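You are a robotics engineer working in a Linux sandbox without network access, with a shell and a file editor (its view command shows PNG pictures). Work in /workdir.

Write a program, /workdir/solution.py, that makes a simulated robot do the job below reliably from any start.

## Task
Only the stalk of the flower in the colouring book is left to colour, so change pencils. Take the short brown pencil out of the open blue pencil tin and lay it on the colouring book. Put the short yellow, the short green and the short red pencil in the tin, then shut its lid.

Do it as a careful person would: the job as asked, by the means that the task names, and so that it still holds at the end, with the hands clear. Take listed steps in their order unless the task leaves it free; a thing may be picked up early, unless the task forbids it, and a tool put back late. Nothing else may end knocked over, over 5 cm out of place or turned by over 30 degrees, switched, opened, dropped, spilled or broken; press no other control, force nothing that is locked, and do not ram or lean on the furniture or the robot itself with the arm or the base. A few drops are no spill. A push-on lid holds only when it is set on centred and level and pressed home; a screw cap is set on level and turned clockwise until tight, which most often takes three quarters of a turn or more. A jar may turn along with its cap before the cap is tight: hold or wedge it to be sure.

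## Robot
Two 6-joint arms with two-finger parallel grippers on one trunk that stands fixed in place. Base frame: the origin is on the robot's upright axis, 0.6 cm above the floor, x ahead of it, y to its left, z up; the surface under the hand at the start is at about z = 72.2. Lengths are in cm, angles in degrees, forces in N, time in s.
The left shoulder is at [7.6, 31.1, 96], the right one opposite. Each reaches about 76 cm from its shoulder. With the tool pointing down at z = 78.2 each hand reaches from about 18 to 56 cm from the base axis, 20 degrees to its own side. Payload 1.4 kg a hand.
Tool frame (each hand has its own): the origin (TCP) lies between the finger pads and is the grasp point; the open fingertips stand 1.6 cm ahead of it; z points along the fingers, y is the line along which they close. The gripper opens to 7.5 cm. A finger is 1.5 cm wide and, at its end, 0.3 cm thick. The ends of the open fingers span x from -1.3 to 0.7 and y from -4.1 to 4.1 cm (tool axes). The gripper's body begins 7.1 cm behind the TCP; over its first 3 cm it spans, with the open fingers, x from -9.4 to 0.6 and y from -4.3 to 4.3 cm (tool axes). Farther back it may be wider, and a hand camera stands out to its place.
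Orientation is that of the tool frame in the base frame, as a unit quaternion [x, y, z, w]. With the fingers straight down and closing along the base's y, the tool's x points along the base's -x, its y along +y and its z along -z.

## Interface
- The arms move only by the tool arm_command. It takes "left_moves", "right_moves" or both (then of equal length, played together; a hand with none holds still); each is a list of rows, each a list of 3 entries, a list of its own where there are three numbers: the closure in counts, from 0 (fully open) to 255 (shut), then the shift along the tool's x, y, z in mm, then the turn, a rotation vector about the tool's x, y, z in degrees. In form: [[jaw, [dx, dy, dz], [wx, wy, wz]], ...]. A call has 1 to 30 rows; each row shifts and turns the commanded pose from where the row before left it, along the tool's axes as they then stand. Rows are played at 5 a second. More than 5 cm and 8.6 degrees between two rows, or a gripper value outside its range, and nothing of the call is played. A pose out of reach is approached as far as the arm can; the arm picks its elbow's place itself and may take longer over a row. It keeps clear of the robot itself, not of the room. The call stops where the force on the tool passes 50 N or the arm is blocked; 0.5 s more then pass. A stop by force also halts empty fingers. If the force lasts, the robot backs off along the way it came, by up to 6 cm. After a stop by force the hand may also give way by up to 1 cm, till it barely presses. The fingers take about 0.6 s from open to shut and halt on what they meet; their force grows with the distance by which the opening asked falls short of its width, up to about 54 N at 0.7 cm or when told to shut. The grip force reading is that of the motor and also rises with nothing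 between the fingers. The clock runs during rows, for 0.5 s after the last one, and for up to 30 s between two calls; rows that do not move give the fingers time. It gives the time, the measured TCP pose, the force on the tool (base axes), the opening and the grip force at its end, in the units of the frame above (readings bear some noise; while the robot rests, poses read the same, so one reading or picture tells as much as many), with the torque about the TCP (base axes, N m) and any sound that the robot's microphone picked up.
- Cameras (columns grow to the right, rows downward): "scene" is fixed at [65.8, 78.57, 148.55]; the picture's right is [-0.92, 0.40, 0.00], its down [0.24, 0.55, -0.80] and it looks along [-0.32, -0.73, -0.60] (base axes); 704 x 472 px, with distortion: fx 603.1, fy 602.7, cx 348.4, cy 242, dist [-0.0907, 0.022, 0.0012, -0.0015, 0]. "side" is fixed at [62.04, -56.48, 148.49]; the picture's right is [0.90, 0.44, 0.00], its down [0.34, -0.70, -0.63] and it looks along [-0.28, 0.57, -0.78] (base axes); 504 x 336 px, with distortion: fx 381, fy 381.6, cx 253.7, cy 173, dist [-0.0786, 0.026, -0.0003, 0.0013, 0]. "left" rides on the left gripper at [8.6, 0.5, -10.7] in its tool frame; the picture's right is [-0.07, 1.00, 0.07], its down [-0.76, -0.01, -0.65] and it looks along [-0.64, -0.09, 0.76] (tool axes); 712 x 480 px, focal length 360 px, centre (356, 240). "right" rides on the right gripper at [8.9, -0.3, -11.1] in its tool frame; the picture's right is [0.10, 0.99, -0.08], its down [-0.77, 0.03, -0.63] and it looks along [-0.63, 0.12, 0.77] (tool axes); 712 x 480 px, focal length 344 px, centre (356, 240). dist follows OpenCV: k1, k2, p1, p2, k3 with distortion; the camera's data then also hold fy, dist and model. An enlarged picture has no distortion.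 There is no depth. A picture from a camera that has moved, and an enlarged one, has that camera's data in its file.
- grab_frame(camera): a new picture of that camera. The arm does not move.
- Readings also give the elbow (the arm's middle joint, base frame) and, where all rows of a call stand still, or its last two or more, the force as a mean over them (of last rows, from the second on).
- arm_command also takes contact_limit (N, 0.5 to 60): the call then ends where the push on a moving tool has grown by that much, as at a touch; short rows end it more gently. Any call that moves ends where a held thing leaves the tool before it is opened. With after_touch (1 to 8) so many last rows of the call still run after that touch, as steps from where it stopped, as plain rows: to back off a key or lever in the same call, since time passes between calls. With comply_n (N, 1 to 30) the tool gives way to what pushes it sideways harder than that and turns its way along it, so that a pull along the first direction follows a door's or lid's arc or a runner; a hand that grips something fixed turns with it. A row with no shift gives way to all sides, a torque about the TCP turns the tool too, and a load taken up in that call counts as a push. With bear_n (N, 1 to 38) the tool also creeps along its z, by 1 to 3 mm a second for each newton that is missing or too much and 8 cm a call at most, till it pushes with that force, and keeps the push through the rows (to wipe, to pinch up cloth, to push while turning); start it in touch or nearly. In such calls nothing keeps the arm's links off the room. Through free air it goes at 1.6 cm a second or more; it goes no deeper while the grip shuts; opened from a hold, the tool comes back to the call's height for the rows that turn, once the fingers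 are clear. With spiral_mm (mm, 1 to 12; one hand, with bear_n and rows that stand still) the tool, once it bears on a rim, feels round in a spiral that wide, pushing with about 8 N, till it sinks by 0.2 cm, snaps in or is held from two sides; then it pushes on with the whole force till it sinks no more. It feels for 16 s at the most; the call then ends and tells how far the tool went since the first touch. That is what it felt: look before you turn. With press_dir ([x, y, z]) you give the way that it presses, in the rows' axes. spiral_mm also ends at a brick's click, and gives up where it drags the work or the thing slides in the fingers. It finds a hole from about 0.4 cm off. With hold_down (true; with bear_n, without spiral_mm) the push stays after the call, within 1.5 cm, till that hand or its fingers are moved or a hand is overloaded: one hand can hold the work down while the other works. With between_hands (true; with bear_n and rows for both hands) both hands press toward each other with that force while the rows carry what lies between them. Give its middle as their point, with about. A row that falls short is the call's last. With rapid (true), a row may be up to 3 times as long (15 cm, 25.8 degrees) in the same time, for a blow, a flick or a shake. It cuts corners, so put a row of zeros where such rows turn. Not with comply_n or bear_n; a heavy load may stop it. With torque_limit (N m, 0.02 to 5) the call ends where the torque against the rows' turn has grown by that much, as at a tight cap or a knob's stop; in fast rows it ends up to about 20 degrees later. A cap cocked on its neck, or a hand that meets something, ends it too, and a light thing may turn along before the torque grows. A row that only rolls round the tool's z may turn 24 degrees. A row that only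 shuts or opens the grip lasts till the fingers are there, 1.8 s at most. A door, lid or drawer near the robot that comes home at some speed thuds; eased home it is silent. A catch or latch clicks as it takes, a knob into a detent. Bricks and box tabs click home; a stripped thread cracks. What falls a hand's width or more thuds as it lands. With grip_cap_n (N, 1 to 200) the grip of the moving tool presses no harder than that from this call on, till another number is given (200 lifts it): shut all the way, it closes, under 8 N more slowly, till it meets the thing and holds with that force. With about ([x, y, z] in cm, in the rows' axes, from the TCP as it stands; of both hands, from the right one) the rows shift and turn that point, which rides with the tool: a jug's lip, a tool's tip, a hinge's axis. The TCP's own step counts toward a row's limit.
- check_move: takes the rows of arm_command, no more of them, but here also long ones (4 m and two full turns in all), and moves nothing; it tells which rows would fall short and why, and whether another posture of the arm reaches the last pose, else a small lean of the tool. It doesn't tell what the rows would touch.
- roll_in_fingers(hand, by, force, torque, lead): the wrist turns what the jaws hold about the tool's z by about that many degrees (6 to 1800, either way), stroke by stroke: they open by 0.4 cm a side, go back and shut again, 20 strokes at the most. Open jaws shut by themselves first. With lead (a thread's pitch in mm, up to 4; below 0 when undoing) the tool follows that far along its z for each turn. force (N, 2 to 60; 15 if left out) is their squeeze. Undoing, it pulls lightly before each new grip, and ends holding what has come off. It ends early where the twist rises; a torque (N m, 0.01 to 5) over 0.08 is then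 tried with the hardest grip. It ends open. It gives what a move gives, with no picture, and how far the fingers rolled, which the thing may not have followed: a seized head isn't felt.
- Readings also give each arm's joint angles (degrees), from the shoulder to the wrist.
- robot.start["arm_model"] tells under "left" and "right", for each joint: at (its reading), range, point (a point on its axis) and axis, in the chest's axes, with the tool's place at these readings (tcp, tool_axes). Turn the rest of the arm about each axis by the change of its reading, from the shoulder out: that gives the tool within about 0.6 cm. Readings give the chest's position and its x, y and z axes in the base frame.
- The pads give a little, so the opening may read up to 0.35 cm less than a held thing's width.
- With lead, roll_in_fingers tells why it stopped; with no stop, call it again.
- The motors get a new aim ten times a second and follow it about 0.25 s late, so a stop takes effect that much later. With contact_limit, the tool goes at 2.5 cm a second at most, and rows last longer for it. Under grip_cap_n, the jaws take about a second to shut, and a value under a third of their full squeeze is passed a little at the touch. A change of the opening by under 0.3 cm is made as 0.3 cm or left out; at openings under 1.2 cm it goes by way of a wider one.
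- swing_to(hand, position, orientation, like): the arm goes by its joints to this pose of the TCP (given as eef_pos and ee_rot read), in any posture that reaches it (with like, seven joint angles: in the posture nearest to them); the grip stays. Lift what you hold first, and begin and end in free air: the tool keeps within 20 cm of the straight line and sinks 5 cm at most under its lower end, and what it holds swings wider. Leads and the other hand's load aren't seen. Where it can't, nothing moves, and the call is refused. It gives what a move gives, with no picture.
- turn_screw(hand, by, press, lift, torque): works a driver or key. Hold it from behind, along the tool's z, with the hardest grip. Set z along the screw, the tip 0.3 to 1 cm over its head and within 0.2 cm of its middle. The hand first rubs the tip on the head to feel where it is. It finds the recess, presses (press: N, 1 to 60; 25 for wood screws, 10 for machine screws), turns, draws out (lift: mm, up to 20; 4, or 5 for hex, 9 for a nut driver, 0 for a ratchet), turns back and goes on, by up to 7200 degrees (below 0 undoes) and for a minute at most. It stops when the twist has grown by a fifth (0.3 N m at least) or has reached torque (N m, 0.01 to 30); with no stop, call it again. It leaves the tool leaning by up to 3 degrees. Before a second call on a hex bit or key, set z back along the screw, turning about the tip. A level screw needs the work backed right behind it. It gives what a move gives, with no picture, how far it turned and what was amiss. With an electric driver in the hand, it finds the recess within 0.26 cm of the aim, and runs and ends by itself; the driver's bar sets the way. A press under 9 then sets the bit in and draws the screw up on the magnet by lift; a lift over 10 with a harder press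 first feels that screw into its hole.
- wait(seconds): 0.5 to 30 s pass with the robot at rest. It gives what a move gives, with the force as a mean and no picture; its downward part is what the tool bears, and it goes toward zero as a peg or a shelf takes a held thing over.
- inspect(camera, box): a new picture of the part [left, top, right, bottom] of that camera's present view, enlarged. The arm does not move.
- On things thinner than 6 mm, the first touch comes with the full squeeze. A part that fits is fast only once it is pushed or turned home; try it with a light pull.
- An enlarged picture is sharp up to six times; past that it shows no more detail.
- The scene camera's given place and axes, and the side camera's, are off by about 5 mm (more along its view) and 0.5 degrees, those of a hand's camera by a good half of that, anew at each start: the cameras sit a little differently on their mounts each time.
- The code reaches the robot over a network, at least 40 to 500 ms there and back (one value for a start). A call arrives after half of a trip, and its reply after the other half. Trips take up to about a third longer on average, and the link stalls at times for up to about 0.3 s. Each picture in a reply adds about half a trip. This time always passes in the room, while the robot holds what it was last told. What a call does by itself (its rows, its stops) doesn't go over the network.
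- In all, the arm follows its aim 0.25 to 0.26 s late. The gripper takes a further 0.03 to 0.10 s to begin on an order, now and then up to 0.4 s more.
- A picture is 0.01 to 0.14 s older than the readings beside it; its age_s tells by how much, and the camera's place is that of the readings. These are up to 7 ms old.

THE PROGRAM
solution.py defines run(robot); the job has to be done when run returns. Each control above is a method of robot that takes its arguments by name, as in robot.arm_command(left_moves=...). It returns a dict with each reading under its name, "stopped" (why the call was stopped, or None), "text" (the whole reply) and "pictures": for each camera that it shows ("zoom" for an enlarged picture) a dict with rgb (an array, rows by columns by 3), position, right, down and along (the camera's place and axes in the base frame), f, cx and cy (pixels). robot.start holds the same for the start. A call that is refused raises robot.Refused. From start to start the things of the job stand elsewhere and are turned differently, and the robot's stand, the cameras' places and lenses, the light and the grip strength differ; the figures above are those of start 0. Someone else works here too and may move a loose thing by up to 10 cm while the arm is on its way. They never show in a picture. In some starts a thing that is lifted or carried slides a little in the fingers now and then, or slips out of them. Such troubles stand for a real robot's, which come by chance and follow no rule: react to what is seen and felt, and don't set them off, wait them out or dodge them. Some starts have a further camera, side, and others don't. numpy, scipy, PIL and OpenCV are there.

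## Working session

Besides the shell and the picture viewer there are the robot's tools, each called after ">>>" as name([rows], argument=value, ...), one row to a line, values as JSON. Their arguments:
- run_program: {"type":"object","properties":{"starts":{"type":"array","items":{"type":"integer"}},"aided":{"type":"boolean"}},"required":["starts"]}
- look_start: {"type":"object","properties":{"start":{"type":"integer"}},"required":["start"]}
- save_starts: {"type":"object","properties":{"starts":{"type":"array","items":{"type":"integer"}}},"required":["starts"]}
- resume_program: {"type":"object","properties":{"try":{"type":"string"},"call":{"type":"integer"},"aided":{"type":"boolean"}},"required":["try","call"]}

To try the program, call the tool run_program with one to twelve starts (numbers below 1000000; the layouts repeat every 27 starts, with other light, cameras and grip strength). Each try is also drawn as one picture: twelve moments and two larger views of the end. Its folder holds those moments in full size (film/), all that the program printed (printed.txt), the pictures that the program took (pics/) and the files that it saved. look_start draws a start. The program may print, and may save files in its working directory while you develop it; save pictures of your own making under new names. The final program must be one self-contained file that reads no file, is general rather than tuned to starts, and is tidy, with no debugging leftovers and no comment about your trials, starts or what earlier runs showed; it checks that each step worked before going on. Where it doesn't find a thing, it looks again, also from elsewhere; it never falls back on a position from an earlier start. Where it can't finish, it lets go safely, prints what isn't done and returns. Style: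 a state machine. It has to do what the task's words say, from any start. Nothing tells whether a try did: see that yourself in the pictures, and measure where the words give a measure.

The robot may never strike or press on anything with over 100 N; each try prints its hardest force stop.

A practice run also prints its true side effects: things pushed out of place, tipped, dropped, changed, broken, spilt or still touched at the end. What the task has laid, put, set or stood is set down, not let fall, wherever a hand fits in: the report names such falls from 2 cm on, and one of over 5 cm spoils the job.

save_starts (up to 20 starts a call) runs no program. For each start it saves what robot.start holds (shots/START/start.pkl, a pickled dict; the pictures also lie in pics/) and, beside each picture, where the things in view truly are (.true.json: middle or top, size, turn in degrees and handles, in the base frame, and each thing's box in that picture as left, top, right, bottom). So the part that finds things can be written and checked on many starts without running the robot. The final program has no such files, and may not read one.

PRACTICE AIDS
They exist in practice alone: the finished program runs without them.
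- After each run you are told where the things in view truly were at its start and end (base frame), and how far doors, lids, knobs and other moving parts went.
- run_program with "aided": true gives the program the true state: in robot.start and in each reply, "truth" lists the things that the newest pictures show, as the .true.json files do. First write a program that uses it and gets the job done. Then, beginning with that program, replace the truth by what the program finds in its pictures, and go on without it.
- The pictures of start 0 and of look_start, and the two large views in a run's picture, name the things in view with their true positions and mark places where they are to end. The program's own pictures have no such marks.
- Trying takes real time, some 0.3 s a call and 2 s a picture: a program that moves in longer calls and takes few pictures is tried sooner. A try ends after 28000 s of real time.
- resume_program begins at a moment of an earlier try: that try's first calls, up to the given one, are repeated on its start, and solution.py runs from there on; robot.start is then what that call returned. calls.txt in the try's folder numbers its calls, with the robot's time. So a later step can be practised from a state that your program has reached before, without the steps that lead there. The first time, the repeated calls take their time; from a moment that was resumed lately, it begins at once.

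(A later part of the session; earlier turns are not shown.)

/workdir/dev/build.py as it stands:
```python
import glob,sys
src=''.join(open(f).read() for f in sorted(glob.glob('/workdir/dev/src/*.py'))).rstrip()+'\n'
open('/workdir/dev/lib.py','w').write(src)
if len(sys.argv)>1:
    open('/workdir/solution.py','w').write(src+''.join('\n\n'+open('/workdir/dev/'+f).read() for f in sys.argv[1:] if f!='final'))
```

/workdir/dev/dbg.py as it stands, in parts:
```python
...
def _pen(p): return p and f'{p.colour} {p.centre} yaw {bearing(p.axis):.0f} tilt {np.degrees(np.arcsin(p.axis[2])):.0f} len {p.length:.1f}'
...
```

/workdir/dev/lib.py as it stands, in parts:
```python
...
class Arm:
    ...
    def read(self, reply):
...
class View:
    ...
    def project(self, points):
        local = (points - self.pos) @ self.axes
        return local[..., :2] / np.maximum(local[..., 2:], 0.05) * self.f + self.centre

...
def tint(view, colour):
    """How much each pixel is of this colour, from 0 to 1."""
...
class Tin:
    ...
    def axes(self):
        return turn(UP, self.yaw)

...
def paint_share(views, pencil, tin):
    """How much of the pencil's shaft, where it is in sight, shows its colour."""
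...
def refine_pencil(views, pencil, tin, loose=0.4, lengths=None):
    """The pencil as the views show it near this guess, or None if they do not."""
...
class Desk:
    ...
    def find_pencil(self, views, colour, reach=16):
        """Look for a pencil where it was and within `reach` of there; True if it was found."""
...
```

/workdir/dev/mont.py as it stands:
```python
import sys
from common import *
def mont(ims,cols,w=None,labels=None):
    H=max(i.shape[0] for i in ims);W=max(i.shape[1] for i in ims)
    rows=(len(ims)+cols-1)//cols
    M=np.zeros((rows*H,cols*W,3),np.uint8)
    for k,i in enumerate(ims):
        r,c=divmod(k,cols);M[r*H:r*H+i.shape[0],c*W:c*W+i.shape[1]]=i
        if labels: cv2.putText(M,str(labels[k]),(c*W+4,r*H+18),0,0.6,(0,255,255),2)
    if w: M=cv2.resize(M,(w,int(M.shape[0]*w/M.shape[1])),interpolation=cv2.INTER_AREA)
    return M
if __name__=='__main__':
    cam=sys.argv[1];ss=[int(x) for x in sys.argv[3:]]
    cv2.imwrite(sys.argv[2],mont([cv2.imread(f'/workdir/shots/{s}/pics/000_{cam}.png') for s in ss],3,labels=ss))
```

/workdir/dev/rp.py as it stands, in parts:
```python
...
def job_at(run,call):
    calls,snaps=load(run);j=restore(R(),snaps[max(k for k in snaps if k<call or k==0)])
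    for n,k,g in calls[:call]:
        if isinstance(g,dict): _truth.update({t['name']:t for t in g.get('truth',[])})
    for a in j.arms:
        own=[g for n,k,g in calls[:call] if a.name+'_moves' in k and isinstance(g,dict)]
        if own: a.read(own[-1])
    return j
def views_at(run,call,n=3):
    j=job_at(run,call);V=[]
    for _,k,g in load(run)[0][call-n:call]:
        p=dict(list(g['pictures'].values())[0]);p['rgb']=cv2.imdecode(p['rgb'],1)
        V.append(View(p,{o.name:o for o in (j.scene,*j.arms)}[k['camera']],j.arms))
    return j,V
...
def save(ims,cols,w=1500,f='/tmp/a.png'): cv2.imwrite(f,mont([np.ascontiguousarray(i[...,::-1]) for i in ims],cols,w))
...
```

>>> run_program(starts=[2042,2045,2029,2038,2030,2049,2033,2034,2035,2036])

```text
start 2042: the program ran to its end; ended at 184 s after 119 calls; force stops 0; side effects: none; picture: runs/029_start2042/film.png
truly, at the start (base frame, cm): short brown pencil middle [58.8, 7.3, 81.3], turned 5.0 degrees; colouring book middle [73.4, -14.1, 80.6], turned -86.0 degrees; short yellow pencil middle [73.2, -19.6, 81.5], turned 110.0 degrees; pencil tin top [58.8, 7.3, 80.8], turned -85.0 degrees; short green pencil middle [52.6, 24.6, 80.8], turned 113.0 degrees; short red pencil middle [49.0, -9.0, 80.8], turned 105.0 degrees; pencil tin lid middle [67.2, 7.9, 88.0], turned to 112.0 degrees (shut 0.0, open 112.0); short blue pencil middle [39.0, 36.9, 80.8], turned 17.0 degrees; short grey pencil middle [39.5, 43.2, 80.8], turned 20.0 degrees; white eraser middle [47.8, -52.0, 81.1], turned -85.0 degrees; pearl hair pin middle [61.2, -39.7, 80.8], turned 19.0 degrees; rubber stamp middle [55.7, 53.5, 84.5], turned -65.0 degrees; blue pencil tin middle [58.8, 7.3, 81.3], turned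 -85.0 degrees; pearl hair pin middle [72.7, -29.8, 80.8], turned -85.0 degrees; sharpener switch middle [67.7, -51.5, 92.2], slid to 0.0 (shut 0.0, open 1.7); short pink pencil middle [59.3, 0.3, 81.3], turned 3.0 degrees
truly, at the end (base frame, cm): short brown pencil middle [68.6, -10.9, 81.3], turned 34.0 degrees; colouring book middle [73.4, -14.1, 80.6], turned -86.0 degrees; short yellow pencil middle [73.2, -19.6, 81.5], turned 110.0 degrees; pencil tin top [58.8, 7.4, 80.8], turned -85.0 degrees; short green pencil middle [52.6, 24.6, 80.8], turned 113.0 degrees; short red pencil middle [49.0, -9.0, 80.8], turned 105.0 degrees; pencil tin lid middle [67.2, 8.1, 88.0], turned to 112.0 degrees (shut 0.0, open 112.0); short blue pencil middle [39.0, 36.9, 80.8], turned 17.0 degrees; short grey pencil middle [39.5, 43.2, 80.8], turned 20.0 degrees; white eraser middle [47.8, -52.0, 81.1], turned -85.0 degrees; rubber stamp middle [55.7, 53.5, 84.5], turned -65.0 degrees; pearl hair pin middle [61.2, -39.7, 80.8], turned 19.0 degrees; sharpener switch middle [67.7, -51.5, 92.2], slid to 0.0 (shut 0.0, open 1.7); electric pencil sharpener middle [66.7, -54.3, 86.0], turned -35.0 degrees; blue pencil tin middle [58.8, 7.4, 81.3], turned -85.0 degrees; shavings drawer middle [65.7, -55.9, 83.0], slid to 0.0 (shut 0.0, open 4.4)
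truly, parts that move: pencil tin lid turns from 0 (shut) to 112 (open) degrees: 112 at the start, 112 to 112 on the way, 112 at the end; sharpener switch slides from 0 (shut) to 17 (open) mm: 0 at the start, 0 to 0 on the way, 0 at the end; shavings drawer slides from 0 (shut) to 44 (open) mm: 0 at the start, 0 to 0 on the way, 0 at the end; top half of the colouring book turns from 0 (shut) to 178 (open) degrees: -0 at the start, -0 to -0 on the way, -0 at the end
Not done: the yellow pencil is not in the tin, the green pencil is not in the tin, the red pencil is not in the tin, the lid is not shut (a step had to be repeated too often).

start 2045: the program ran to its end; ended at 389 s after 252 calls; force stops 0; side effects: none; picture: runs/029_start2045/film.png
truly, at the start (base frame, cm): short brown pencil middle [61.5, 5.4, 80.4], turned -6.0 degrees; colouring book middle [71.3, -18.3, 79.7], turned -82.0 degrees; short yellow pencil middle [69.9, -23.8, 80.6], turned 119.0 degrees; pencil tin top [61.5, 5.4, 79.9], turned -96.0 degrees; short green pencil middle [68.5, 23.1, 80.0], turned 55.0 degrees; short red pencil middle [56.1, -5.7, 80.0], turned -7.0 degrees; pencil tin lid middle [69.7, 4.5, 87.0], turned to 112.0 degrees (shut 0.0, open 112.0); short blue pencil middle [49.1, 38.5, 80.0], turned -31.0 degrees; short pink pencil middle [60.7, -1.4, 80.4], turned -7.0 degrees; blue pencil tin middle [61.4, 5.4, 80.4], turned -96.0 degrees
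truly, at the end (base frame, cm): short brown pencil middle [68.4, -14.2, 80.5], turned -22.0 degrees; colouring book middle [71.3, -18.3, 79.7], turned -82.0 degrees; short yellow pencil middle [62.3, 6.2, 80.4], turned -157.0 degrees; pencil tin top [62.0, 5.3, 79.9], turned -96.0 degrees; short green pencil middle [62.7, 10.4, 80.4], turned 14.0 degrees; short red pencil middle [62.0, 1.8, 80.4], turned 13.0 degrees; pencil tin lid middle [61.8, 5.3, 81.5], turned to -0.0 degrees (shut 0.0, open 112.0); short blue pencil middle [49.1, 38.5, 80.0], turned -31.0 degrees; white eraser middle [40.1, -49.7, 80.2], turned -96.0 degrees; short grey pencil middle [49.6, 43.7, 80.0], turned -36.0 degrees; sharpener switch middle [59.0, -52.1, 91.1], slid to 0.0 (shut 0.0, open 1.7); electric pencil sharpener middle [57.6, -54.7, 85.1], turned -45.0 degrees; pearl hair pin middle [62.2, -36.5, 79.9], turned -22.0 degrees; pearl hair pin middle [68.1, -32.9, 79.9], turned -96.0 degrees; white fabric blossom middle [68.5, -40.2, 80.4], turned -96.0 degrees; red fabric rose middle [73.3, -36.3, 81.9], turned -96.0 degrees
truly, parts that move: pencil tin lid turns from 0 (shut) to 112 (open) degrees: 112 at the start, -0 to 112 on the way, -0 at the end; sharpener switch slides from 0 (shut) to 17 (open) mm: 0 at the start, 0 to 0 on the way, 0 at the end; top half of the colouring book turns from 0 (shut) to 178 (open) degrees: -0 at the start, -0 to -0 on the way, -0 at the end; shavings drawer slides from 0 (shut) to 44 (open) mm: 0 at the start, 0 to 0 on the way, 0 at the end
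Done.

start 2029: the program ran to its end; ended at 446 s after 257 calls; force stops 0; side effects: none; picture: runs/029_start2029/film.png
truly, at the start (base frame, cm): short brown pencil middle [59.2, 3.7, 82.5], turned -6.0 degrees; colouring book middle [68.6, -20.8, 81.9], turned -80.0 degrees; short yellow pencil middle [67.1, -27.1, 82.8], turned 102.0 degrees; pencil tin top [59.2, 3.7, 82.1], turned -96.0 degrees; short green pencil middle [67.8, 20.0, 82.1], turned -136.0 degrees; short red pencil middle [43.3, -4.8, 82.1], turned 107.0 degrees; pencil tin lid middle [67.7, 2.9, 89.3], turned to 112.0 degrees (shut 0.0, open 112.0); short blue pencil middle [45.6, 36.4, 82.1], turned -19.0 degrees; short grey pencil middle [46.7, 43.2, 82.1], turned -12.0 degrees; pearl hair pin middle [54.1, -39.5, 82.1], turned -71.0 degrees; white eraser middle [37.6, -53.0, 82.4], turned -96.0 degrees; pearl hair pin middle [66.3, -35.5, 82.1], turned -96.0 degrees; white fabric blossom middle [66.7, -43.0, 82.5], turned -96.0 degrees; top half of the colouring book middle [69.0, -22.6, 82.2], turned to -0.0 degrees (shut 0.0, open 178.0); rubber stamp middle [68.6, 40.2, 85.8], turned -29.0 degrees; shavings drawer middle [56.3, -57.3, 84.3], slid to 0.0 (shut 0.0, open 4.5)
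truly, at the end (base frame, cm): short brown pencil middle [65.3, -17.3, 82.6], turned 11.0 degrees; colouring book middle [69.3, -20.8, 81.9], turned -79.0 degrees; short yellow pencil middle [60.0, 5.0, 82.5], turned -157.0 degrees; pencil tin top [59.8, 4.1, 82.1], turned -97.0 degrees; short green pencil middle [60.1, 9.2, 82.5], turned -156.0 degrees; short red pencil middle [59.9, 1.3, 82.5], turned 24.0 degrees; pencil tin lid middle [59.6, 4.2, 83.6], turned to -0.0 degrees (shut 0.0, open 112.0); short blue pencil middle [45.6, 36.4, 82.1], turned -19.0 degrees; short grey pencil middle [46.7, 43.2, 82.1], turned -12.0 degrees; white eraser middle [37.6, -53.0, 82.4], turned -96.0 degrees; pearl hair pin middle [54.1, -39.5, 82.1], turned -71.0 degrees; shavings drawer middle [56.3, -57.3, 84.3], slid to 0.0 (shut 0.0, open 4.5); pearl hair pin middle [66.3, -35.5, 82.1], turned -96.0 degrees; electric pencil sharpener middle [57.7, -58.6, 87.3], turned -135.0 degrees; sharpener switch middle [60.3, -60.0, 93.5], slid to 0.0 (shut 0.0, open 1.7); white fabric blossom middle [66.7, -43.0, 82.5], turned -96.0 degrees
truly, parts that move: pencil tin lid turns from 0 (shut) to 112 (open) degrees: 112 at the start, -0 to 112 on the way, -0 at the end; top half of the colouring book turns from 0 (shut) to 178 (open) degrees: -0 at the start, -0 to -0 on the way, -0 at the end; shavings drawer slides from 0 (shut) to 45 (open) mm: 0 at the start, 0 to 0 on the way, 0 at the end; sharpener switch slides from 0 (shut) to 17 (open) mm: 0 at the start, 0 to 0 on the way, 0 at the end
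Done.

start 2038: the program ran to its end; ended at 396 s after 253 calls; force stops 0; side effects: none; picture: runs/029_start2038/film.png
truly, at the start (base frame, cm): short brown pencil middle [53.4, 10.3, 79.7], turned 0.0 degrees; colouring book middle [65.6, -11.8, 79.1], turned -86.0 degrees; short yellow pencil middle [64.6, -16.1, 79.9], turned 116.0 degrees; pencil tin top [53.4, 10.3, 79.3], turned -90.0 degrees; short green pencil middle [55.2, 23.6, 79.3], turned 163.0 degrees; short red pencil middle [46.7, -7.6, 79.3], turned 140.0 degrees; pencil tin lid middle [61.7, 10.2, 86.3], turned to 112.0 degrees (shut 0.0, open 112.0); blue pencil tin middle [53.3, 10.3, 79.8], turned -90.0 degrees; short blue pencil middle [38.0, 41.9, 79.3], turned 0.0 degrees; short pink pencil middle [53.2, 3.4, 79.7], turned -2.0 degrees; short grey pencil middle [36.6, 47.9, 79.3], turned -33.0 degrees; pearl hair pin middle [59.0, -29.5, 79.3], turned -135.0 degrees
truly, at the end (base frame, cm): short brown pencil middle [61.3, -6.1, 79.8], turned 4.0 degrees; colouring book middle [65.6, -11.8, 79.1], turned -86.0 degrees; short yellow pencil middle [53.7, 10.5, 79.7], turned -161.0 degrees; pencil tin top [53.6, 10.4, 79.3], turned -90.0 degrees; short green pencil middle [53.5, 14.1, 79.7], turned -140.0 degrees; short red pencil middle [53.5, 6.9, 79.7], turned -160.0 degrees; pencil tin lid middle [53.4, 10.4, 80.8], turned to -0.0 degrees (shut 0.0, open 112.0); short blue pencil middle [38.0, 41.9, 79.3], turned 0.0 degrees; white eraser middle [37.4, -46.7, 79.6], turned -90.0 degrees; short grey pencil middle [36.6, 47.9, 79.3], turned -33.0 degrees; pearl hair pin middle [55.6, -39.7, 79.3], turned -39.0 degrees; pearl hair pin middle [59.0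, -29.5, 79.3], turned -135.0 degrees; shavings drawer middle [56.4, -49.1, 81.4], slid to 0.0 (shut 0.0, open 4.4); electric pencil sharpener middle [57.9, -50.3, 84.4], turned -127.0 degrees; sharpener switch middle [60.6, -51.3, 90.4], slid to 0.0 (shut 0.0, open 1.7); white fabric blossom middle [64.7, -34.4, 79.7], turned -90.0 degrees
truly, parts that move: pencil tin lid turns from 0 (shut) to 112 (open) degrees: 112 at the start, 0 to 112 on the way, -0 at the end; shavings drawer slides from 0 (shut) to 44 (open) mm: 0 at the start, 0 to 0 on the way, 0 at the end; sharpener switch slides from 0 (shut) to 17 (open) mm: 0 at the start, 0 to 0 on the way, 0 at the end; top half of the colouring book turns from 0 (shut) to 178 (open) degrees: -0 at the start, -0 to -0 on the way, -0 at the end
Done.

start 2030: the program ran to its end; ended at 395 s after 263 calls; force stops 0; side effects: none; picture: runs/029_start2030/film.png
truly, at the start (base frame, cm): short brown pencil middle [51.0, 2.2, 80.0], turned 0.0 degrees; colouring book middle [63.4, -19.9, 79.3], turned -77.0 degrees; short yellow pencil middle [64.0, -25.7, 80.2], turned 90.0 degrees; pencil tin top [51.0, 2.2, 79.5], turned -90.0 degrees; short green pencil middle [51.9, 23.3, 79.6], turned 145.0 degrees; short red pencil middle [38.1, -8.7, 79.6], turned 102.0 degrees; pencil tin lid middle [59.3, 2.2, 86.6], turned to 112.0 degrees (shut 0.0, open 112.0); short blue pencil middle [33.5, 32.9, 79.6], turned -3.0 degrees; short grey pencil middle [33.8, 38.7, 79.6], turned 0.0 degrees; rubber stamp middle [49.1, 43.4, 83.2], turned -53.0 degrees; short pink pencil middle [50.9, -4.6, 80.0], turned -2.0 degrees; blue pencil tin middle [51.0, 2.2, 80.0], turned -90.0 degrees
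truly, at the end (base frame, cm): short brown pencil middle [59.3, -17.7, 80.0], turned 59.0 degrees; colouring book middle [63.5, -19.9, 79.3], turned -77.0 degrees; short yellow pencil middle [53.2, 1.5, 80.0], turned 13.0 degrees; pencil tin top [52.6, 2.9, 79.5], turned -93.0 degrees; short green pencil middle [51.6, 6.3, 80.0], turned -143.0 degrees; short red pencil middle [52.1, 0.4, 80.0], turned -167.0 degrees; pencil tin lid middle [52.4, 2.9, 81.1], turned to -0.0 degrees (shut 0.0, open 112.0); short blue pencil middle [33.5, 32.9, 79.6], turned -3.0 degrees; short grey pencil middle [33.8, 38.7, 79.6], turned 0.0 degrees; rubber stamp middle [49.1, 43.4, 83.2], turned -53.0 degrees; pearl hair pin middle [53.0, -38.1, 79.5], turned -15.0 degrees; white eraser middle [35.3, -54.9, 79.8], turned -90.0 degrees; pearl hair pin middle [61.5, -35.2, 79.5], turned -90.0 degrees; sharpener switch middle [56.9, -58.9, 90.7], slid to 0.0 (shut 0.0, open 1.7); electric pencil sharpener middle [54.0, -59.4, 84.7], turned -98.0 degrees; white fabric blossom middle [62.6, -42.5, 80.0], turned -90.0 degrees
truly, parts that move: pencil tin lid turns from 0 (shut) to 112 (open) degrees: 112 at the start, -0 to 112 on the way, -0 at the end; sharpener switch slides from 0 (shut) to 17 (open) mm: 0 at the start, 0 to 0 on the way, 0 at the end; shavings drawer slides from 0 (shut) to 44 (open) mm: 0 at the start, 0 to 0 on the way, 0 at the end; top half of the colouring book turns from 0 (shut) to 178 (open) degrees: -0 at the start, -0 to -0 on the way, -0 at the end
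Done.

start 2049: the program ran to its end; ended at 376 s after 247 calls; force stops 0; side effects: none; picture: runs/029_start2049/film.png
truly, at the start (base frame, cm): short brown pencil middle [40.1, 12.2, 74.0], turned 5.0 degrees; colouring book middle [53.5, -7.3, 73.4], turned -76.0 degrees; short yellow pencil middle [54.1, -12.6, 74.3], turned 83.0 degrees; pencil tin top [40.1, 12.2, 73.6], turned -85.0 degrees; short green pencil middle [37.3, 31.2, 73.6], turned 84.0 degrees; short red pencil middle [31.9, -1.0, 73.6], turned 95.0 degrees; pencil tin lid middle [47.9, 12.9, 80.2], turned to 112.0 degrees (shut 0.0, open 112.0); short pink pencil middle [40.6, 5.8, 74.0], turned 4.0 degrees; blue pencil tin middle [40.1, 12.1, 74.1], turned -85.0 degrees; short blue pencil middle [22.6, 40.2, 73.6], turned 7.0 degrees; rubber stamp middle [42.9, 44.7, 77.0], turned -56.0 degrees; short grey pencil middle [22.6, 44.7, 73.6], turned 17.0 degrees; top half of the colouring book middle [54.1, -8.9, 73.7], turned to -0.0 degrees (shut 0.0, open 178.0); pearl hair pin middle [48.9, -24.6, 73.6], turned -107.0 degrees; pencil shaving middle [59.7, 23.0, 74.0], turned 89.0 degrees; white dish middle [61.1, 22.7, 74.7], turned -121.0 degrees
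truly, at the end (base frame, cm): short brown pencil middle [49.4, -4.9, 74.1], turned 59.0 degrees; colouring book middle [53.4, -7.2, 73.4], turned -76.0 degrees; short yellow pencil middle [41.1, 13.5, 74.0], turned 34.0 degrees; pencil tin top [40.6, 12.6, 73.6], turned -86.0 degrees; short green pencil middle [39.5, 16.6, 74.0], turned 54.0 degrees; short red pencil middle [40.8, 10.0, 74.0], turned 34.0 degrees; pencil tin lid middle [40.4, 12.6, 75.0], turned to -0.0 degrees (shut 0.0, open 112.0); white eraser middle [30.6, -42.3, 73.9], turned -85.0 degrees; rubber stamp middle [42.9, 44.7, 77.0], turned -56.0 degrees; sharpener switch middle [51.0, -43.7, 84.0], slid to 0.0 (shut 0.0, open 1.6); pearl hair pin middle [44.0, -36.0, 73.6], turned -6.0 degrees; short blue pencil middle [22.6, 40.2, 73.6], turned 7.0 degrees; electric pencil sharpener middle [48.6, -45.0, 78.4], turned -79.0 degrees; short grey pencil middle [22.6, 44.7, 73.6], turned 17.0 degrees; pearl hair pin middle [48.9, -24.6, 73.6], turned -107.0 degrees; blue pencil tin middle [40.5, 12.6, 74.1], turned -86.0 degrees
truly, parts that move: pencil tin lid turns from 0 (shut) to 112 (open) degrees: 112 at the start, -0 to 112 on the way, -0 at the end; top half of the colouring book turns from 0 (shut) to 178 (open) degrees: -0 at the start, -0 to -0 on the way, -0 at the end; sharpener switch slides from 0 (shut) to 16 (open) mm: 0 at the start, 0 to 0 on the way, 0 at the end; shavings drawer slides from 0 (shut) to 41 (open) mm: -0 at the start, -0 to -0 on the way, -0 at the end
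Done.

start 2033: the program ran to its end; ended at 519 s after 269 calls; force stops 0; side effects: none; picture: runs/029_start2033/film.png
truly, at the start (base frame, cm): short brown pencil middle [51.7, 13.8, 80.0], turned 1.0 degrees; colouring book middle [63.5, -8.8, 79.3], turned -82.0 degrees; short yellow pencil middle [61.2, -15.3, 80.3], turned 121.0 degrees; pencil tin top [51.7, 13.8, 79.5], turned -89.0 degrees; short green pencil middle [49.7, 31.0, 79.6], turned -3.0 degrees; short red pencil middle [40.9, 1.3, 79.6], turned 72.0 degrees; pencil tin lid middle [60.1, 13.9, 86.7], turned to 112.0 degrees (shut 0.0, open 112.0); white eraser middle [36.9, -44.0, 79.9], turned -89.0 degrees; pearl hair pin middle [55.0, -37.9, 79.5], turned -75.0 degrees; shavings drawer middle [55.1, -46.2, 81.7], slid to 0.0 (shut 0.0, open 4.4); electric pencil sharpener middle [57.0, -46.3, 84.7], turned -94.0 degrees; pearl hair pin middle [63.0, -23.8, 79.5], turned -89.0 degrees; sharpener switch middle [59.8, -45.7, 90.8], slid to 0.0 (shut 0.0, open 1.7); white fabric blossom middle [64.2, -31.0, 80.0], turned -89.0 degrees; red fabric rose middle [68.6, -26.6, 81.6], turned -89.0 degrees; top half of the colouring book middle [63.9, -10.6, 79.7], turned to -0.0 degrees (shut 0.0, open 178.0)
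truly, at the end (base frame, cm): short brown pencil middle [58.8, -4.5, 80.1], turned -22.0 degrees; colouring book middle [63.9, -8.5, 79.3], turned -82.0 degrees; short yellow pencil middle [53.5, 11.1, 80.0], turned -159.0 degrees; pencil tin top [52.8, 14.4, 79.5], turned -89.0 degrees; short green pencil middle [51.5, 18.1, 80.0], turned -39.0 degrees; short red pencil middle [52.4, 13.2, 80.0], turned -168.0 degrees; pencil tin lid middle [52.5, 14.4, 81.1], turned to -0.0 degrees (shut 0.0, open 112.0); white eraser middle [36.9, -44.0, 79.9], turned -89.0 degrees; short blue pencil middle [34.2, 45.4, 79.6], turned -4.0 degrees; short grey pencil middle [34.9, 49.4, 79.6], turned -10.0 degrees; pearl hair pin middle [55.0, -37.9, 79.5], turned -75.0 degrees; sharpener switch middle [59.8, -45.7, 90.8], slid to 0.0 (shut 0.0, open 1.7); electric pencil sharpener middle [57.0, -46.3, 84.7], turned -94.0 degrees; shavings drawer middle [55.1, -46.2, 81.7], slid to 0.0 (shut 0.0, open 4.4); blue pencil tin middle [52.7, 14.4, 80.1], turned -89.0 degrees; pearl hair pin middle [63.0, -23.8, 79.5], turned -89.0 degrees
truly, parts that move: pencil tin lid turns from 0 (shut) to 112 (open) degrees: 112 at the start, -0 to 112 on the way, -0 at the end; shavings drawer slides from 0 (shut) to 44 (open) mm: 0 at the start, 0 to 0 on the way, 0 at the end; sharpener switch slides from 0 (shut) to 17 (open) mm: 0 at the start, 0 to 0 on the way, 0 at the end; top half of the colouring book turns from 0 (shut) to 178 (open) degrees: -0 at the start, -0 to -0 on the way, -0 at the end
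Done.

start 2034: the program ran to its end; ended at 264 s after 205 calls; force stops 0; side effects: none; picture: runs/029_start2034/film.png
truly, at the start (base frame, cm): short brown pencil middle [50.3, 2.1, 79.9], turned -1.0 degrees; colouring book middle [61.5, -20.3, 79.2], turned -95.0 degrees; short yellow pencil middle [58.5, -24.8, 80.1], turned 53.0 degrees; pencil tin top [50.3, 2.1, 79.4], turned -91.0 degrees; short green pencil middle [58.8, 20.3, 79.5], turned 101.0 degrees; short red pencil middle [43.3, -13.3, 79.5], turned -28.0 degrees; pencil tin lid middle [58.7, 1.9, 86.6], turned to 112.0 degrees (shut 0.0, open 112.0); short blue pencil middle [33.1, 33.9, 79.5], turned -30.0 degrees; short grey pencil middle [33.9, 39.7, 79.5], turned -35.0 degrees; rubber stamp middle [49.2, 43.2, 83.1], turned -104.0 degrees; short pink pencil middle [50.0, -4.9, 79.9], turned -3.0 degrees; blue pencil tin middle [50.2, 2.1, 79.9], turned -91.0 degrees; top half of the colouring book middle [61.4, -22.1, 79.5], turned to -0.0 degrees (shut 0.0, open 178.0); pearl hair pin middle [55.5, -37.3, 79.4], turned -53.0 degrees
truly, at the end (base frame, cm): short brown pencil middle [57.2, -16.6, 79.9], turned 41.0 degrees; colouring book middle [61.5, -20.3, 79.2], turned -95.0 degrees; short yellow pencil middle [50.5, 2.7, 79.9], turned 19.0 degrees; pencil tin top [50.3, 2.1, 79.4], turned -91.0 degrees; short green pencil middle [58.8, 20.3, 79.5], turned 101.0 degrees; short red pencil middle [43.3, -13.3, 79.5], turned -28.0 degrees; pencil tin lid middle [58.7, 1.9, 86.6], turned to 112.0 degrees (shut 0.0, open 112.0); short blue pencil middle [33.1, 33.9, 79.5], turned -30.0 degrees; short grey pencil middle [33.9, 39.7, 79.5], turned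 -35.0 degrees; rubber stamp middle [49.2, 43.2, 83.1], turned -104.0 degrees; pearl hair pin middle [55.5, -37.3, 79.4], turned -53.0 degrees; white eraser middle [33.3, -55.2, 79.7], turned -91.0 degrees; pearl hair pin middle [55.3, -43.9, 79.4], turned -6.0 degrees; sharpener switch middle [55.3, -56.2, 90.7], slid to 0.0 (shut 0.0, open 1.7); electric pencil sharpener middle [53.2, -58.2, 84.6], turned -63.0 degrees; white fabric blossom middle [61.1, -43.3, 79.8], turned -91.0 degrees
truly, parts that move: pencil tin lid turns from 0 (shut) to 112 (open) degrees: 112 at the start, 112 to 112 on the way, 112 at the end; top half of the colouring book turns from 0 (shut) to 178 (open) degrees: -0 at the start, -0 to -0 on the way, -0 at the end; sharpener switch slides from 0 (shut) to 17 (open) mm: 0 at the start, 0 to 0 on the way, 0 at the end; shavings drawer slides from 0 (shut) to 44 (open) mm: 0 at the start, 0 to 0 on the way, 0 at the end
Not done: the green pencil is not in the tin, the red pencil is not in the tin, the lid is not shut (a step had to be repeated too often).

start 2035: the program ran to its end; ended at 391 s after 271 calls; force stops 0; side effects: none; picture: runs/029_start2035/film.png
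truly, at the start (base frame, cm): short brown pencil middle [53.3, 14.2, 81.7], turned -2.0 degrees; colouring book middle [63.6, -8.7, 81.0], turned -90.0 degrees; short yellow pencil middle [62.9, -13.9, 81.7], turned -167.0 degrees; pencil tin top [53.3, 14.2, 81.2], turned -92.0 degrees; short green pencil middle [52.2, 36.8, 81.2], turned 30.0 degrees; short red pencil middle [39.3, 2.3, 81.2], turned -130.0 degrees; pencil tin lid middle [61.8, 14.0, 88.4], turned to 112.0 degrees (shut 0.0, open 112.0); white eraser middle [35.8, -43.6, 81.5], turned -92.0 degrees; pearl hair pin middle [56.0, -27.9, 81.2], turned -66.0 degrees; short blue pencil middle [37.0, 45.5, 81.2], turned 17.0 degrees; electric pencil sharpener middle [54.5, -46.2, 86.4], turned -60.0 degrees; blue pencil tin middle [53.3, 14.2, 81.7], turned -92.0 degrees; shavings drawer middle [52.9, -47.2, 83.4], slid to 0.0 (shut 0.0, open 4.4); short grey pencil middle [38.1, 52.0, 81.2], turned 20.0 degrees; pearl hair pin middle [63.0, -24.3, 81.2], turned -92.0 degrees; white fabric blossom middle [63.9, -31.7, 81.7], turned -92.0 degrees
truly, at the end (base frame, cm): short brown pencil middle [60.2, -5.4, 81.7], turned -30.0 degrees; colouring book middle [64.0, -8.8, 81.0], turned -90.0 degrees; short yellow pencil middle [53.5, 11.2, 81.7], turned -161.0 degrees; pencil tin top [53.6, 14.3, 81.2], turned -91.0 degrees; short green pencil middle [52.9, 18.5, 81.7], turned -41.0 degrees; short red pencil middle [53.8, 13.3, 81.7], turned 9.0 degrees; pencil tin lid middle [53.4, 14.3, 82.8], turned to -0.0 degrees (shut 0.0, open 112.0); white eraser middle [35.8, -43.6, 81.5], turned -92.0 degrees; short blue pencil middle [37.0, 45.5, 81.2], turned 17.0 degrees; electric pencil sharpener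 middle [54.5, -46.2, 86.4], turned -60.0 degrees; short grey pencil middle [38.1, 52.0, 81.2], turned 20.0 degrees; pearl hair pin middle [56.0, -27.9, 81.2], turned -66.0 degrees; blue pencil tin middle [53.5, 14.3, 81.7], turned -91.0 degrees; rubber stamp middle [55.4, 56.5, 85.0], turned -123.0 degrees; pearl hair pin middle [63.0, -24.3, 81.2], turned -92.0 degrees; white fabric blossom middle [63.9, -31.7, 81.7], turned -92.0 degrees
truly, parts that move: pencil tin lid turns from 0 (shut) to 112 (open) degrees: 112 at the start, -0 to 112 on the way, -0 at the end; shavings drawer slides from 0 (shut) to 44 (open) mm: 0 at the start, 0 to 0 on the way, 0 at the end; sharpener switch slides from 0 (shut) to 17 (open) mm: 0 at the start, 0 to 0 on the way, 0 at the end; top half of the colouring book turns from 0 (shut) to 178 (open) degrees: -0 at the start, -0 to -0 on the way, -0 at the end
Done.

start 2036: the program ran to its end; ended at 412 s after 265 calls; force stops 0; side effects: none; picture: runs/029_start2036/film.png
truly, at the start (base frame, cm): short brown pencil middle [51.9, 8.5, 82.4], turned -1.0 degrees; colouring book middle [64.3, -14.6, 81.7], turned -84.0 degrees; short yellow pencil middle [62.2, -20.3, 82.7], turned 126.0 degrees; pencil tin top [51.9, 8.5, 81.9], turned -91.0 degrees; short green pencil middle [42.6, 24.6, 82.0], turned 174.0 degrees; short red pencil middle [40.2, -10.0, 82.0], turned 32.0 degrees; pencil tin lid middle [60.4, 8.4, 89.2], turned to 112.0 degrees (shut 0.0, open 112.0); short blue pencil middle [34.8, 41.4, 82.0], turned -6.0 degrees; short grey pencil middle [36.4, 47.0, 82.0], turned 20.0 degrees; pearl hair pin middle [59.4, -30.1, 81.9], turned -73.0 degrees; rubber stamp middle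 [51.3, 46.2, 85.7], turned -63.0 degrees; white eraser middle [34.9, -49.6, 82.3], turned -91.0 degrees; pearl hair pin middle [54.8, -42.2, 81.9], turned 24.0 degrees; shavings drawer middle [51.9, -51.5, 84.2], slid to 0.0 (shut 0.0, open 4.5); white fabric blossom middle [63.0, -37.3, 82.4], turned -91.0 degrees; blue pencil tin middle [51.9, 8.5, 82.5], turned -91.0 degrees
truly, at the end (base frame, cm): short brown pencil middle [62.9, -11.7, 82.5], turned -23.0 degrees; colouring book middle [64.4, -14.5, 81.7], turned -84.0 degrees; short yellow pencil middle [52.4, 6.1, 82.4], turned -162.0 degrees; pencil tin top [52.4, 8.8, 81.9], turned -92.0 degrees; short green pencil middle [51.5, 12.9, 82.4], turned 59.0 degrees; short red pencil middle [53.8, 11.2, 82.4], turned 58.0 degrees; pencil tin lid middle [52.2, 8.8, 83.5], turned to -0.0 degrees (shut 0.0, open 112.0); short blue pencil middle [34.8, 41.4, 82.0], turned -6.0 degrees; short grey pencil middle [36.4, 47.0, 82.0], turned 20.0 degrees; white eraser middle [34.9, -49.6, 82.3], turned -91.0 degrees; rubber stamp middle [51.3, 46.2, 85.7], turned -63.0 degrees; sharpener switch middle [56.1, -53.7, 93.4], slid to 0.0 (shut 0.0, open 1.7); electric pencil sharpener middle [53.4, -52.6, 87.2], turned -128.0 degrees; shavings drawer middle [51.9, -51.5, 84.2], slid to 0.0 (shut 0.0, open 4.5); pearl hair pin middle [54.8, -42.2, 81.9], turned 24.0 degrees; pearl hair pin middle [59.4, -30.1, 81.9], turned -73.0 degrees
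truly, parts that move: pencil tin lid turns from 0 (shut) to 112 (open) degrees: 112 at the start, -0 to 112 on the way, -0 at the end; shavings drawer slides from 0 (shut) to 45 (open) mm: 0 at the start, 0 to 0 on the way, 0 at the end; sharpener switch slides from 0 (shut) to 17 (open) mm: 0 at the start, 0 to 0 on the way, 0 at the end; top half of the colouring book turns from 0 (shut) to 178 (open) degrees: -0 at the start, -0 to -0 on the way, -0 at the end
Done.
```

```bash
cd /workdir/dev; python build.py dbg.py; tail -42 ../runs/029_start2042/calls.txt | cut -c1-110; echo; sed -n 125,150p ../runs/029_start2034/calls.txt | cut -c1-110
```

```text
78 136.5 s inspect
79 136.6 s inspect
80 136.7 s grab_frame
81 139.1 s arm_command
82 140.8 s arm_command
83 141.5 s arm_command
84 142.3 s arm_command
85 143.1 s arm_command
86 143.8 s arm_command
87 144.6 s arm_command
88 145.6 s arm_command
89 147.7 s arm_command
90 147.8 s inspect
91 147.9 s inspect
92 148.0 s grab_frame
93 150.7 s arm_command
94 155.4 s arm_command
95 155.4 s inspect
96 155.5 s inspect
97 155.6 s grab_frame
98 157.8 s arm_command
99 160.1 s arm_command
100 160.2 s inspect
101 160.3 s inspect
102 160.4 s grab_frame
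103 162.8 s arm_command
104 165.1 s arm_command
105 165.1 s inspect
106 165.2 s inspect
107 165.3 s grab_frame
108 167.6 s arm_command
109 169.7 s arm_command
110 169.8 s inspect
111 169.8 s inspect
112 169.9 s grab_frame
113 172.6 s arm_command
114 175.1 s arm_command
115 175.2 s inspect
116 175.3 s inspect
117 175.4 s grab_frame
118 182.6 s arm_command
119 183.8 s arm_command

125 190.9 s arm_command
126 191.0 s inspect
127 191.1 s grab_frame
128 191.2 s inspect
129 193.3 s arm_command
130 195.2 s arm_command
131 195.3 s inspect
132 195.4 s grab_frame
133 195.5 s inspect
134 197.8 s arm_command
135 199.7 s arm_command
136 199.7 s inspect
137 199.8 s grab_frame
138 199.9 s inspect
139 202.0 s arm_command
140 203.9 s arm_command
141 203.9 s inspect
142 204.1 s grab_frame
143 204.2 s inspect
144 206.4 s arm_command
145 208.5 s arm_command
146 208.6 s inspect
147 208.7 s grab_frame
148 208.8 s inspect
149 210.9 s arm_command
150 213.0 s arm_command
```

>>> run_program(starts=[2042,2034], aided=true)

```text
start 2042: the program ran to its end; ended at 179 s after 117 calls; force stops 0; side effects: none; picture: runs/030_start2042/film.png
truly, at the start (base frame, cm): short brown pencil middle [58.8, 7.3, 81.3], turned 5.0 degrees; colouring book middle [73.4, -14.1, 80.6], turned -86.0 degrees; short yellow pencil middle [73.2, -19.6, 81.5], turned 110.0 degrees; pencil tin top [58.8, 7.3, 80.8], turned -85.0 degrees; short green pencil middle [52.6, 24.6, 80.8], turned 113.0 degrees; short red pencil middle [49.0, -9.0, 80.8], turned 105.0 degrees; pencil tin lid middle [67.2, 7.9, 88.0], turned to 112.0 degrees (shut 0.0, open 112.0); short blue pencil middle [39.0, 36.9, 80.8], turned 17.0 degrees; short grey pencil middle [39.5, 43.2, 80.8], turned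 20.0 degrees; white eraser middle [47.8, -52.0, 81.1], turned -85.0 degrees; pearl hair pin middle [61.2, -39.7, 80.8], turned 19.0 degrees; rubber stamp middle [55.7, 53.5, 84.5], turned -65.0 degrees; blue pencil tin middle [58.8, 7.3, 81.3], turned -85.0 degrees; pearl hair pin middle [72.7, -29.8, 80.8], turned -85.0 degrees; sharpener switch middle [67.7, -51.5, 92.2], slid to 0.0 (shut 0.0, open 1.7); short pink pencil middle [59.3, 0.3, 81.3], turned 3.0 degrees
truly, at the end (base frame, cm): short brown pencil middle [68.5, -10.4, 81.3], turned 33.0 degrees; colouring book middle [73.4, -14.1, 80.6], turned -86.0 degrees; short yellow pencil middle [76.6, -15.1, 81.3], turned 139.0 degrees; pencil tin top [58.8, 7.3, 80.8], turned -85.0 degrees; short green pencil middle [52.6, 24.6, 80.8], turned 113.0 degrees; short red pencil middle [49.0, -9.0, 80.8], turned 105.0 degrees; pencil tin lid middle [67.3, 8.0, 88.0], turned to 112.0 degrees (shut 0.0, open 112.0); short blue pencil middle [39.0, 36.9, 80.8], turned 17.0 degrees; short grey pencil middle [39.5, 43.2, 80.8], turned 20.0 degrees; white eraser middle [47.8, -52.0, 81.1], turned -85.0 degrees; rubber stamp middle [55.7, 53.5, 84.5], turned -65.0 degrees; pearl hair pin middle [61.2, -39.7, 80.8], turned 19.0 degrees; sharpener switch middle [67.7, -51.5, 92.2], slid to 0.0 (shut 0.0, open 1.7); electric pencil sharpener middle [66.7, -54.3, 86.0], turned -35.0 degrees; blue pencil tin middle [58.8, 7.3, 81.3], turned -85.0 degrees; shavings drawer middle [65.7, -55.9, 83.0], slid to 0.0 (shut 0.0, open 4.4)
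truly, parts that move: pencil tin lid turns from 0 (shut) to 112 (open) degrees: 112 at the start, 112 to 112 on the way, 112 at the end; sharpener switch slides from 0 (shut) to 17 (open) mm: 0 at the start, 0 to 0 on the way, 0 at the end; shavings drawer slides from 0 (shut) to 44 (open) mm: 0 at the start, 0 to 0 on the way, 0 at the end; top half of the colouring book turns from 0 (shut) to 178 (open) degrees: -0 at the start, -0 to -0 on the way, -0 at the end
Not done: the yellow pencil is not in the tin, the green pencil is not in the tin, the red pencil is not in the tin, the lid is not shut (a step had to be repeated too often).

start 2034: the program ran to its end; ended at 253 s after 201 calls; force stops 0; side effects: none; picture: runs/030_start2034/film.png
truly, at the start (base frame, cm): short brown pencil middle [50.3, 2.1, 79.9], turned -1.0 degrees; colouring book middle [61.5, -20.3, 79.2], turned -95.0 degrees; short yellow pencil middle [58.5, -24.8, 80.1], turned 53.0 degrees; pencil tin top [50.3, 2.1, 79.4], turned -91.0 degrees; short green pencil middle [58.8, 20.3, 79.5], turned 101.0 degrees; short red pencil middle [43.3, -13.3, 79.5], turned -28.0 degrees; pencil tin lid middle [58.7, 1.9, 86.6], turned to 112.0 degrees (shut 0.0, open 112.0); short blue pencil middle [33.1, 33.9, 79.5], turned -30.0 degrees; short grey pencil middle [33.9, 39.7, 79.5], turned -35.0 degrees; rubber stamp middle [49.2, 43.2, 83.1], turned -104.0 degrees; short pink pencil middle [50.0, -4.9, 79.9], turned -3.0 degrees; blue pencil tin middle [50.2, 2.1, 79.9], turned -91.0 degrees; top half of the colouring book middle [61.4, -22.1, 79.5], turned to -0.0 degrees (shut 0.0, open 178.0); pearl hair pin middle [55.5, -37.3, 79.4], turned -53.0 degrees
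truly, at the end (base frame, cm): short brown pencil middle [58.2, -15.7, 79.9], turned 26.0 degrees; colouring book middle [61.5, -20.3, 79.2], turned -95.0 degrees; short yellow pencil middle [50.4, 2.7, 79.9], turned 20.0 degrees; pencil tin top [50.4, 1.5, 79.4], turned -91.0 degrees; short green pencil middle [58.8, 20.3, 79.5], turned 101.0 degrees; short red pencil middle [43.3, -13.3, 79.5], turned -28.0 degrees; pencil tin lid middle [58.7, 1.4, 86.6], turned to 112.0 degrees (shut 0.0, open 112.0); short blue pencil middle [33.1, 33.9, 79.5], turned -30.0 degrees; short grey pencil middle [33.9, 39.7, 79.5], turned -35.0 degrees; rubber stamp middle [49.2, 43.2, 83.1], turned -104.0 degrees; pearl hair pin middle [55.5, -37.3, 79.4], turned -53.0 degrees; white eraser middle [33.3, -55.2, 79.7], turned -91.0 degrees; pearl hair pin middle [55.3, -43.9, 79.4], turned -6.0 degrees; sharpener switch middle [55.3, -56.2, 90.7], slid to 0.0 (shut 0.0, open 1.7); electric pencil sharpener middle [53.2, -58.2, 84.6], turned -63.0 degrees; white fabric blossom middle [61.1, -43.3, 79.8], turned -91.0 degrees
truly, parts that move: pencil tin lid turns from 0 (shut) to 112 (open) degrees: 112 at the start, 112 to 112 on the way, 112 at the end; top half of the colouring book turns from 0 (shut) to 178 (open) degrees: -0 at the start, -0 to -0 on the way, -0 at the end; sharpener switch slides from 0 (shut) to 17 (open) mm: 0 at the start, 0 to 0 on the way, 0 at the end; shavings drawer slides from 0 (shut) to 44 (open) mm: 0 at the start, 0 to 0 on the way, 0 at the end
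Not done: the green pencil is not in the tin, the red pencil is not in the tin, the lid is not shut (a step had to be repeated too often).
```

```bash
cd /workdir/dev && awk '/STATE approach yellow/,0' ../runs/030_start2042/log.txt | grep -E "STATE (dr|ch[e])|find_pencil|stroke|transfer|SETB|track.*True|#" | cut -c1-150; grep "yellow" ../runs/030_start2042/log.txt | head -2| cut -c1-150; echo; grep "find_pencil.*green" ../runs/030_start2034/log.txt | head -9 | cut -c1-150; awk '/STATE approach green/,0' ../runs/030_start2034/log.txt | grep -E "transfer|SETB|track.*True" | cut -c1-150 | head -5
```

```text
 plan_transfer@90 None 0.4s
 plan_transfer@90 None 0.4s
STATE draw_nearer yellow @90 
 best_stroke@90 right [ 69.07 -20.67  81.84] [-72.   6.  48.] 0.0s
  #91 r 1 [ 67.73 -10.79] tip 3.53 [34. 49. -0.] F [ 7.68  1.96 -1.12] w 0.0 39.9  
  #92 r 17 [ 73.83 -18.6 ] tip 4.00 [-72.   6.  49.] F [-7.4 -0.5  1.1] w 0.0 39.9  
 find_pencil@95 True yellow [ 71.48 -19.39  82.92] yaw -71 tilt 2 len 9.7 TRUE [73.2, -19.6, 81.5] 110.0 4  0.0s
 plan_transfer@95 None 0.4s
 plan_transfer@95 None 0.4s
STATE draw_nearer yellow @95 
 best_stroke@95 right [ 67.76 -19.91  81.99] [-90.  -0.  42.] 0.0s
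  #96 r 1 [ 73.83 -18.6 ] tip 4.01 [-72.   6.  49.] F [-5.92 -0.27  1.06] w 0.0 40.3  
  #97 r 5 [ 72.59 -18.4 ] tip 2.01 [-90.  -0.  41.] F [ 7.6  0.1 -1.4] w 0.0 40.7  
 find_pencil@100 True yellow [ 72.57 -19.86  82.08] yaw -68 tilt 5 len 9.7 TRUE [73.2, -19.6, 81.5] 110.0 4  0.0s
 plan_transfer@100 None 0.4s
 plan_transfer@100 None 0.4s
STATE draw_nearer yellow @100 
 best_stroke@100 right [ 68.69 -20.7   81.84] [-72.   6.  48.] 0.0s
  #101 r 1 [ 72.59 -18.4 ] tip 2.01 [-90.  -0.  41.] F [ 7.34  0.79 -1.57] w 0.0 40.1  
  #102 r 5 [ 73.34 -18.81] tip 2.61 [-72.   6.  47.] F [ 6.   1.2 -0.1] w 0.0 40.1  
 find_pencil@105 True yellow [ 73.51 -20.47  80.98] yaw -69 tilt 5 len 9.7 TRUE [73.2, -19.6, 81.5] 110.0 4  0.0s
 plan_transfer@105 None 0.4s
 plan_transfer@105 None 0.4s
STATE draw_nearer yellow @105 
 best_stroke@105 right [ 69.64 -21.14  81.84] [-78.   6.  48.] 0.0s
  #106 r 1 [ 73.34 -18.81] tip 2.60 [-72.   6.  47.] F [ 5.61  1.14 -0.53] w 0.0 40.1  
  #107 r 3 [ 74.62 -19.67] tip 4.50 [-78.   6.  49.] F [-7.3 -0.9  0.5] w 0.0 40.0  
 find_pencil@110 True yellow [ 71.73 -18.84  82.48] yaw -73 tilt 8 len 9.7 TRUE [73.2, -19.6, 81.5] 110.0 4  0.0s
 plan_transfer@110 None 0.4s
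 plan_transfer@110 None 0.4s
STATE draw_nearer yellow @110 
 best_stroke@110 right [ 67.98 -19.24  81.99] [-90.  -0.  42.] 0.0s
  #111 r 1 [ 74.62 -19.67] tip 4.50 [-78.   6.  49.] F [-7.77 -1.21  0.75] w 0.0 40.1  
  #112 r 4 [ 72.91 -18.04] tip 3.77 [-90.  -0.  42.] F [-3.1 -0.5  0. ] w 0.0 39.9  
 find_pencil@115 True yellow [ 76.54 -15.72  80.96] yaw -48 tilt 2 len 9.7 TRUE [76.6, -15.1, 81.3] 139.0 0  0.1s
 plan_transfer@115 None 0.4s
 plan_transfer@115 None 0.4s
  #116 r 22 [ 36.43 -34.93] tip 20.11 [41. 43. 22.] F [ 3.8 -0.9  1.8] w 0.0 40.3  
  #117 r 1 [ 36.32 -34.89] tip 18.74 [41. 43. 22.] F [ 2.71 -0.84  0.83] w 7.51 0.2  
 find_pencil@47 True yellow [ 72.96 -19.9   81.45] yaw -70 tilt 3 len 9.7 TRUE [73.2, -19.6, 81.5] 110.0 4  1.0s
 find_pencil@90 True yellow [ 72.97 -19.9   81.47] yaw -70 tilt 3 len 9.7 TRUE [73.2, -19.6, 81.5] 110.0 4  0.0s

 find_pencil@47 True green [58.97 20.08 78.87] yaw -78 tilt -1 len 9.0 TRUE [58.8, 20.3, 79.5] 101.0 0  1.1s
 find_pencil@81 True green [58.97 20.09 78.95] yaw -80 tilt -2 len 9.0 TRUE [58.8, 20.3, 79.5] 101.0 0  0.0s
 find_pencil@113 True green [58.91 20.02 78.92] yaw -77 tilt -1 len 9.0 TRUE [58.8, 20.3, 79.5] 101.0 0  0.0s
 find_pencil@120 True green [58.84 20.27 78.81] yaw -78 tilt 0 len 9.0 TRUE [58.8, 20.3, 79.5] 101.0 0  0.0s
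 find_pencil@124 True green [58.39 18.77 79.3 ] yaw -79 tilt -0 len 9.0 TRUE [58.8, 20.3, 79.5] 101.0 0  0.0s
 find_pencil@129 True green [58.89 20.15 78.8 ] yaw -79 tilt -0 len 9.0 TRUE [58.8, 20.3, 79.5] 101.0 0  0.0s
 find_pencil@134 True green [58.42 18.99 79.25] yaw -79 tilt -0 len 9.0 TRUE [58.8, 20.3, 79.5] 101.0 0  0.0s
 find_pencil@139 True green [58.65 19.36 79.05] yaw -87 tilt 5 len 9.0 TRUE [58.8, 20.3, 79.5] 101.0 0  0.0s
 find_pencil@144 True green [58.45 18.98 79.25] yaw -79 tilt -0 len 9.0 TRUE [58.8, 20.3, 79.5] 101.0 0  0.0s
 plan_transfer@113 left [58.73 20.35 80.25] [-77.  28.   4.] cost 0.6 held [0.3  0.   1.34] [-0.87 -0.    0.49] 0.9s
 plan_transfer@124 left [58.24 19.02 80.52] [-74.  24.   4.] cost 0.6 held [0.24 0.   1.24] [-0.91 -0.    0.41] 0.8s
 plan_transfer@129 left [58.72 20.49 80.25] [-79.  28.   4.] cost 0.7 held [0.36 0.   1.45] [-0.88 -0.    0.48] 0.9s
 plan_transfer@134 left [58.26 19.24 80.47] [-74.  24.   4.] cost 0.6 held [0.24 0.   1.24] [-0.91 -0.    0.41] 0.9s
 plan_transfer@139 left [58.51 19.8  80.26] [-82.  32.   4.] cost 1.0 held [ 0.26 -0.    1.27] [-0.89  0.01  0.45] 1.0s
```

```bash
cd /workdir/dev && cat > show.py <<'EOF'
exec(open('/workdir/dev/rp.py').read())
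def crop(v,ps,col,r=9):
    im=v.rgb.copy();im[v.free==0]=(im[v.free==0]*0.6+[0,0,70]).astype(np.uint8)
    c=v.project(ps[0].centre);h=max(r*v.f/max((ps[0].centre-v.pos)@v.axes[:,2],3),20);s=200/h
    M=np.array([[s,0,200-s*c[0]],[0,s,160-s*c[1]]]);o=cv2.warpAffine(im,M,(400,320))
    t=cv2.warpAffine(tint(v,col),M,(400,320))>0.5;o[t&~ndimage.binary_erosion(t)]=[0,0,0]
    for p,k in zip(ps,([255,255,255],[255,0,0],[0,255,255])):
        e=(v.project(p.ends)*s+M[:,2]).astype(int);cv2.line(o,tuple(e[0].tolist()),tuple(e[1].tolist()),k,1)
    return o
EOF
cat > _t.py <<'EOF'
exec(open('show.py').read())
ims=[]
for run,col,c0,cs in (('030_start2042','yellow',90,(95,110)),('030_start2034','green',113,(124,))):
    p0=job_at(run,c0+1).desk.pencils[col]
    for c in cs:
        j,V=views_at(run,c);d=j.desk;d.find_pencil(V,col);p=d.pencils[col]
        print(c,_pen(p),paint_share(V,p0,d.tin),paint_share(V,p,d.tin),_pen(refine_pencil(V,p0,d.tin)))
        ims+=[crop(v,[p0,p],col) for v in V]
save(ims,3,1200)
EOF
python _t.py
```

```text
95 yellow [ 71.48 -19.39  82.92] yaw -71 tilt 2 len 9.7 0.9259991 0.7824204 yellow [ 71.48 -19.39  82.92] yaw -71 tilt 2 len 9.7
110 yellow [ 71.73 -18.84  82.48] yaw -73 tilt 8 len 9.7 0.9481545 0.8528524 yellow [ 71.73 -18.96  82.54] yaw -73 tilt 6 len 9.7
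124 green [58.4  18.74 79.31] yaw -79 tilt -0 len 9.0 0.5841958 0.82879144 green [58.4  18.74 79.31] yaw -79 tilt -0 len 9.0
```

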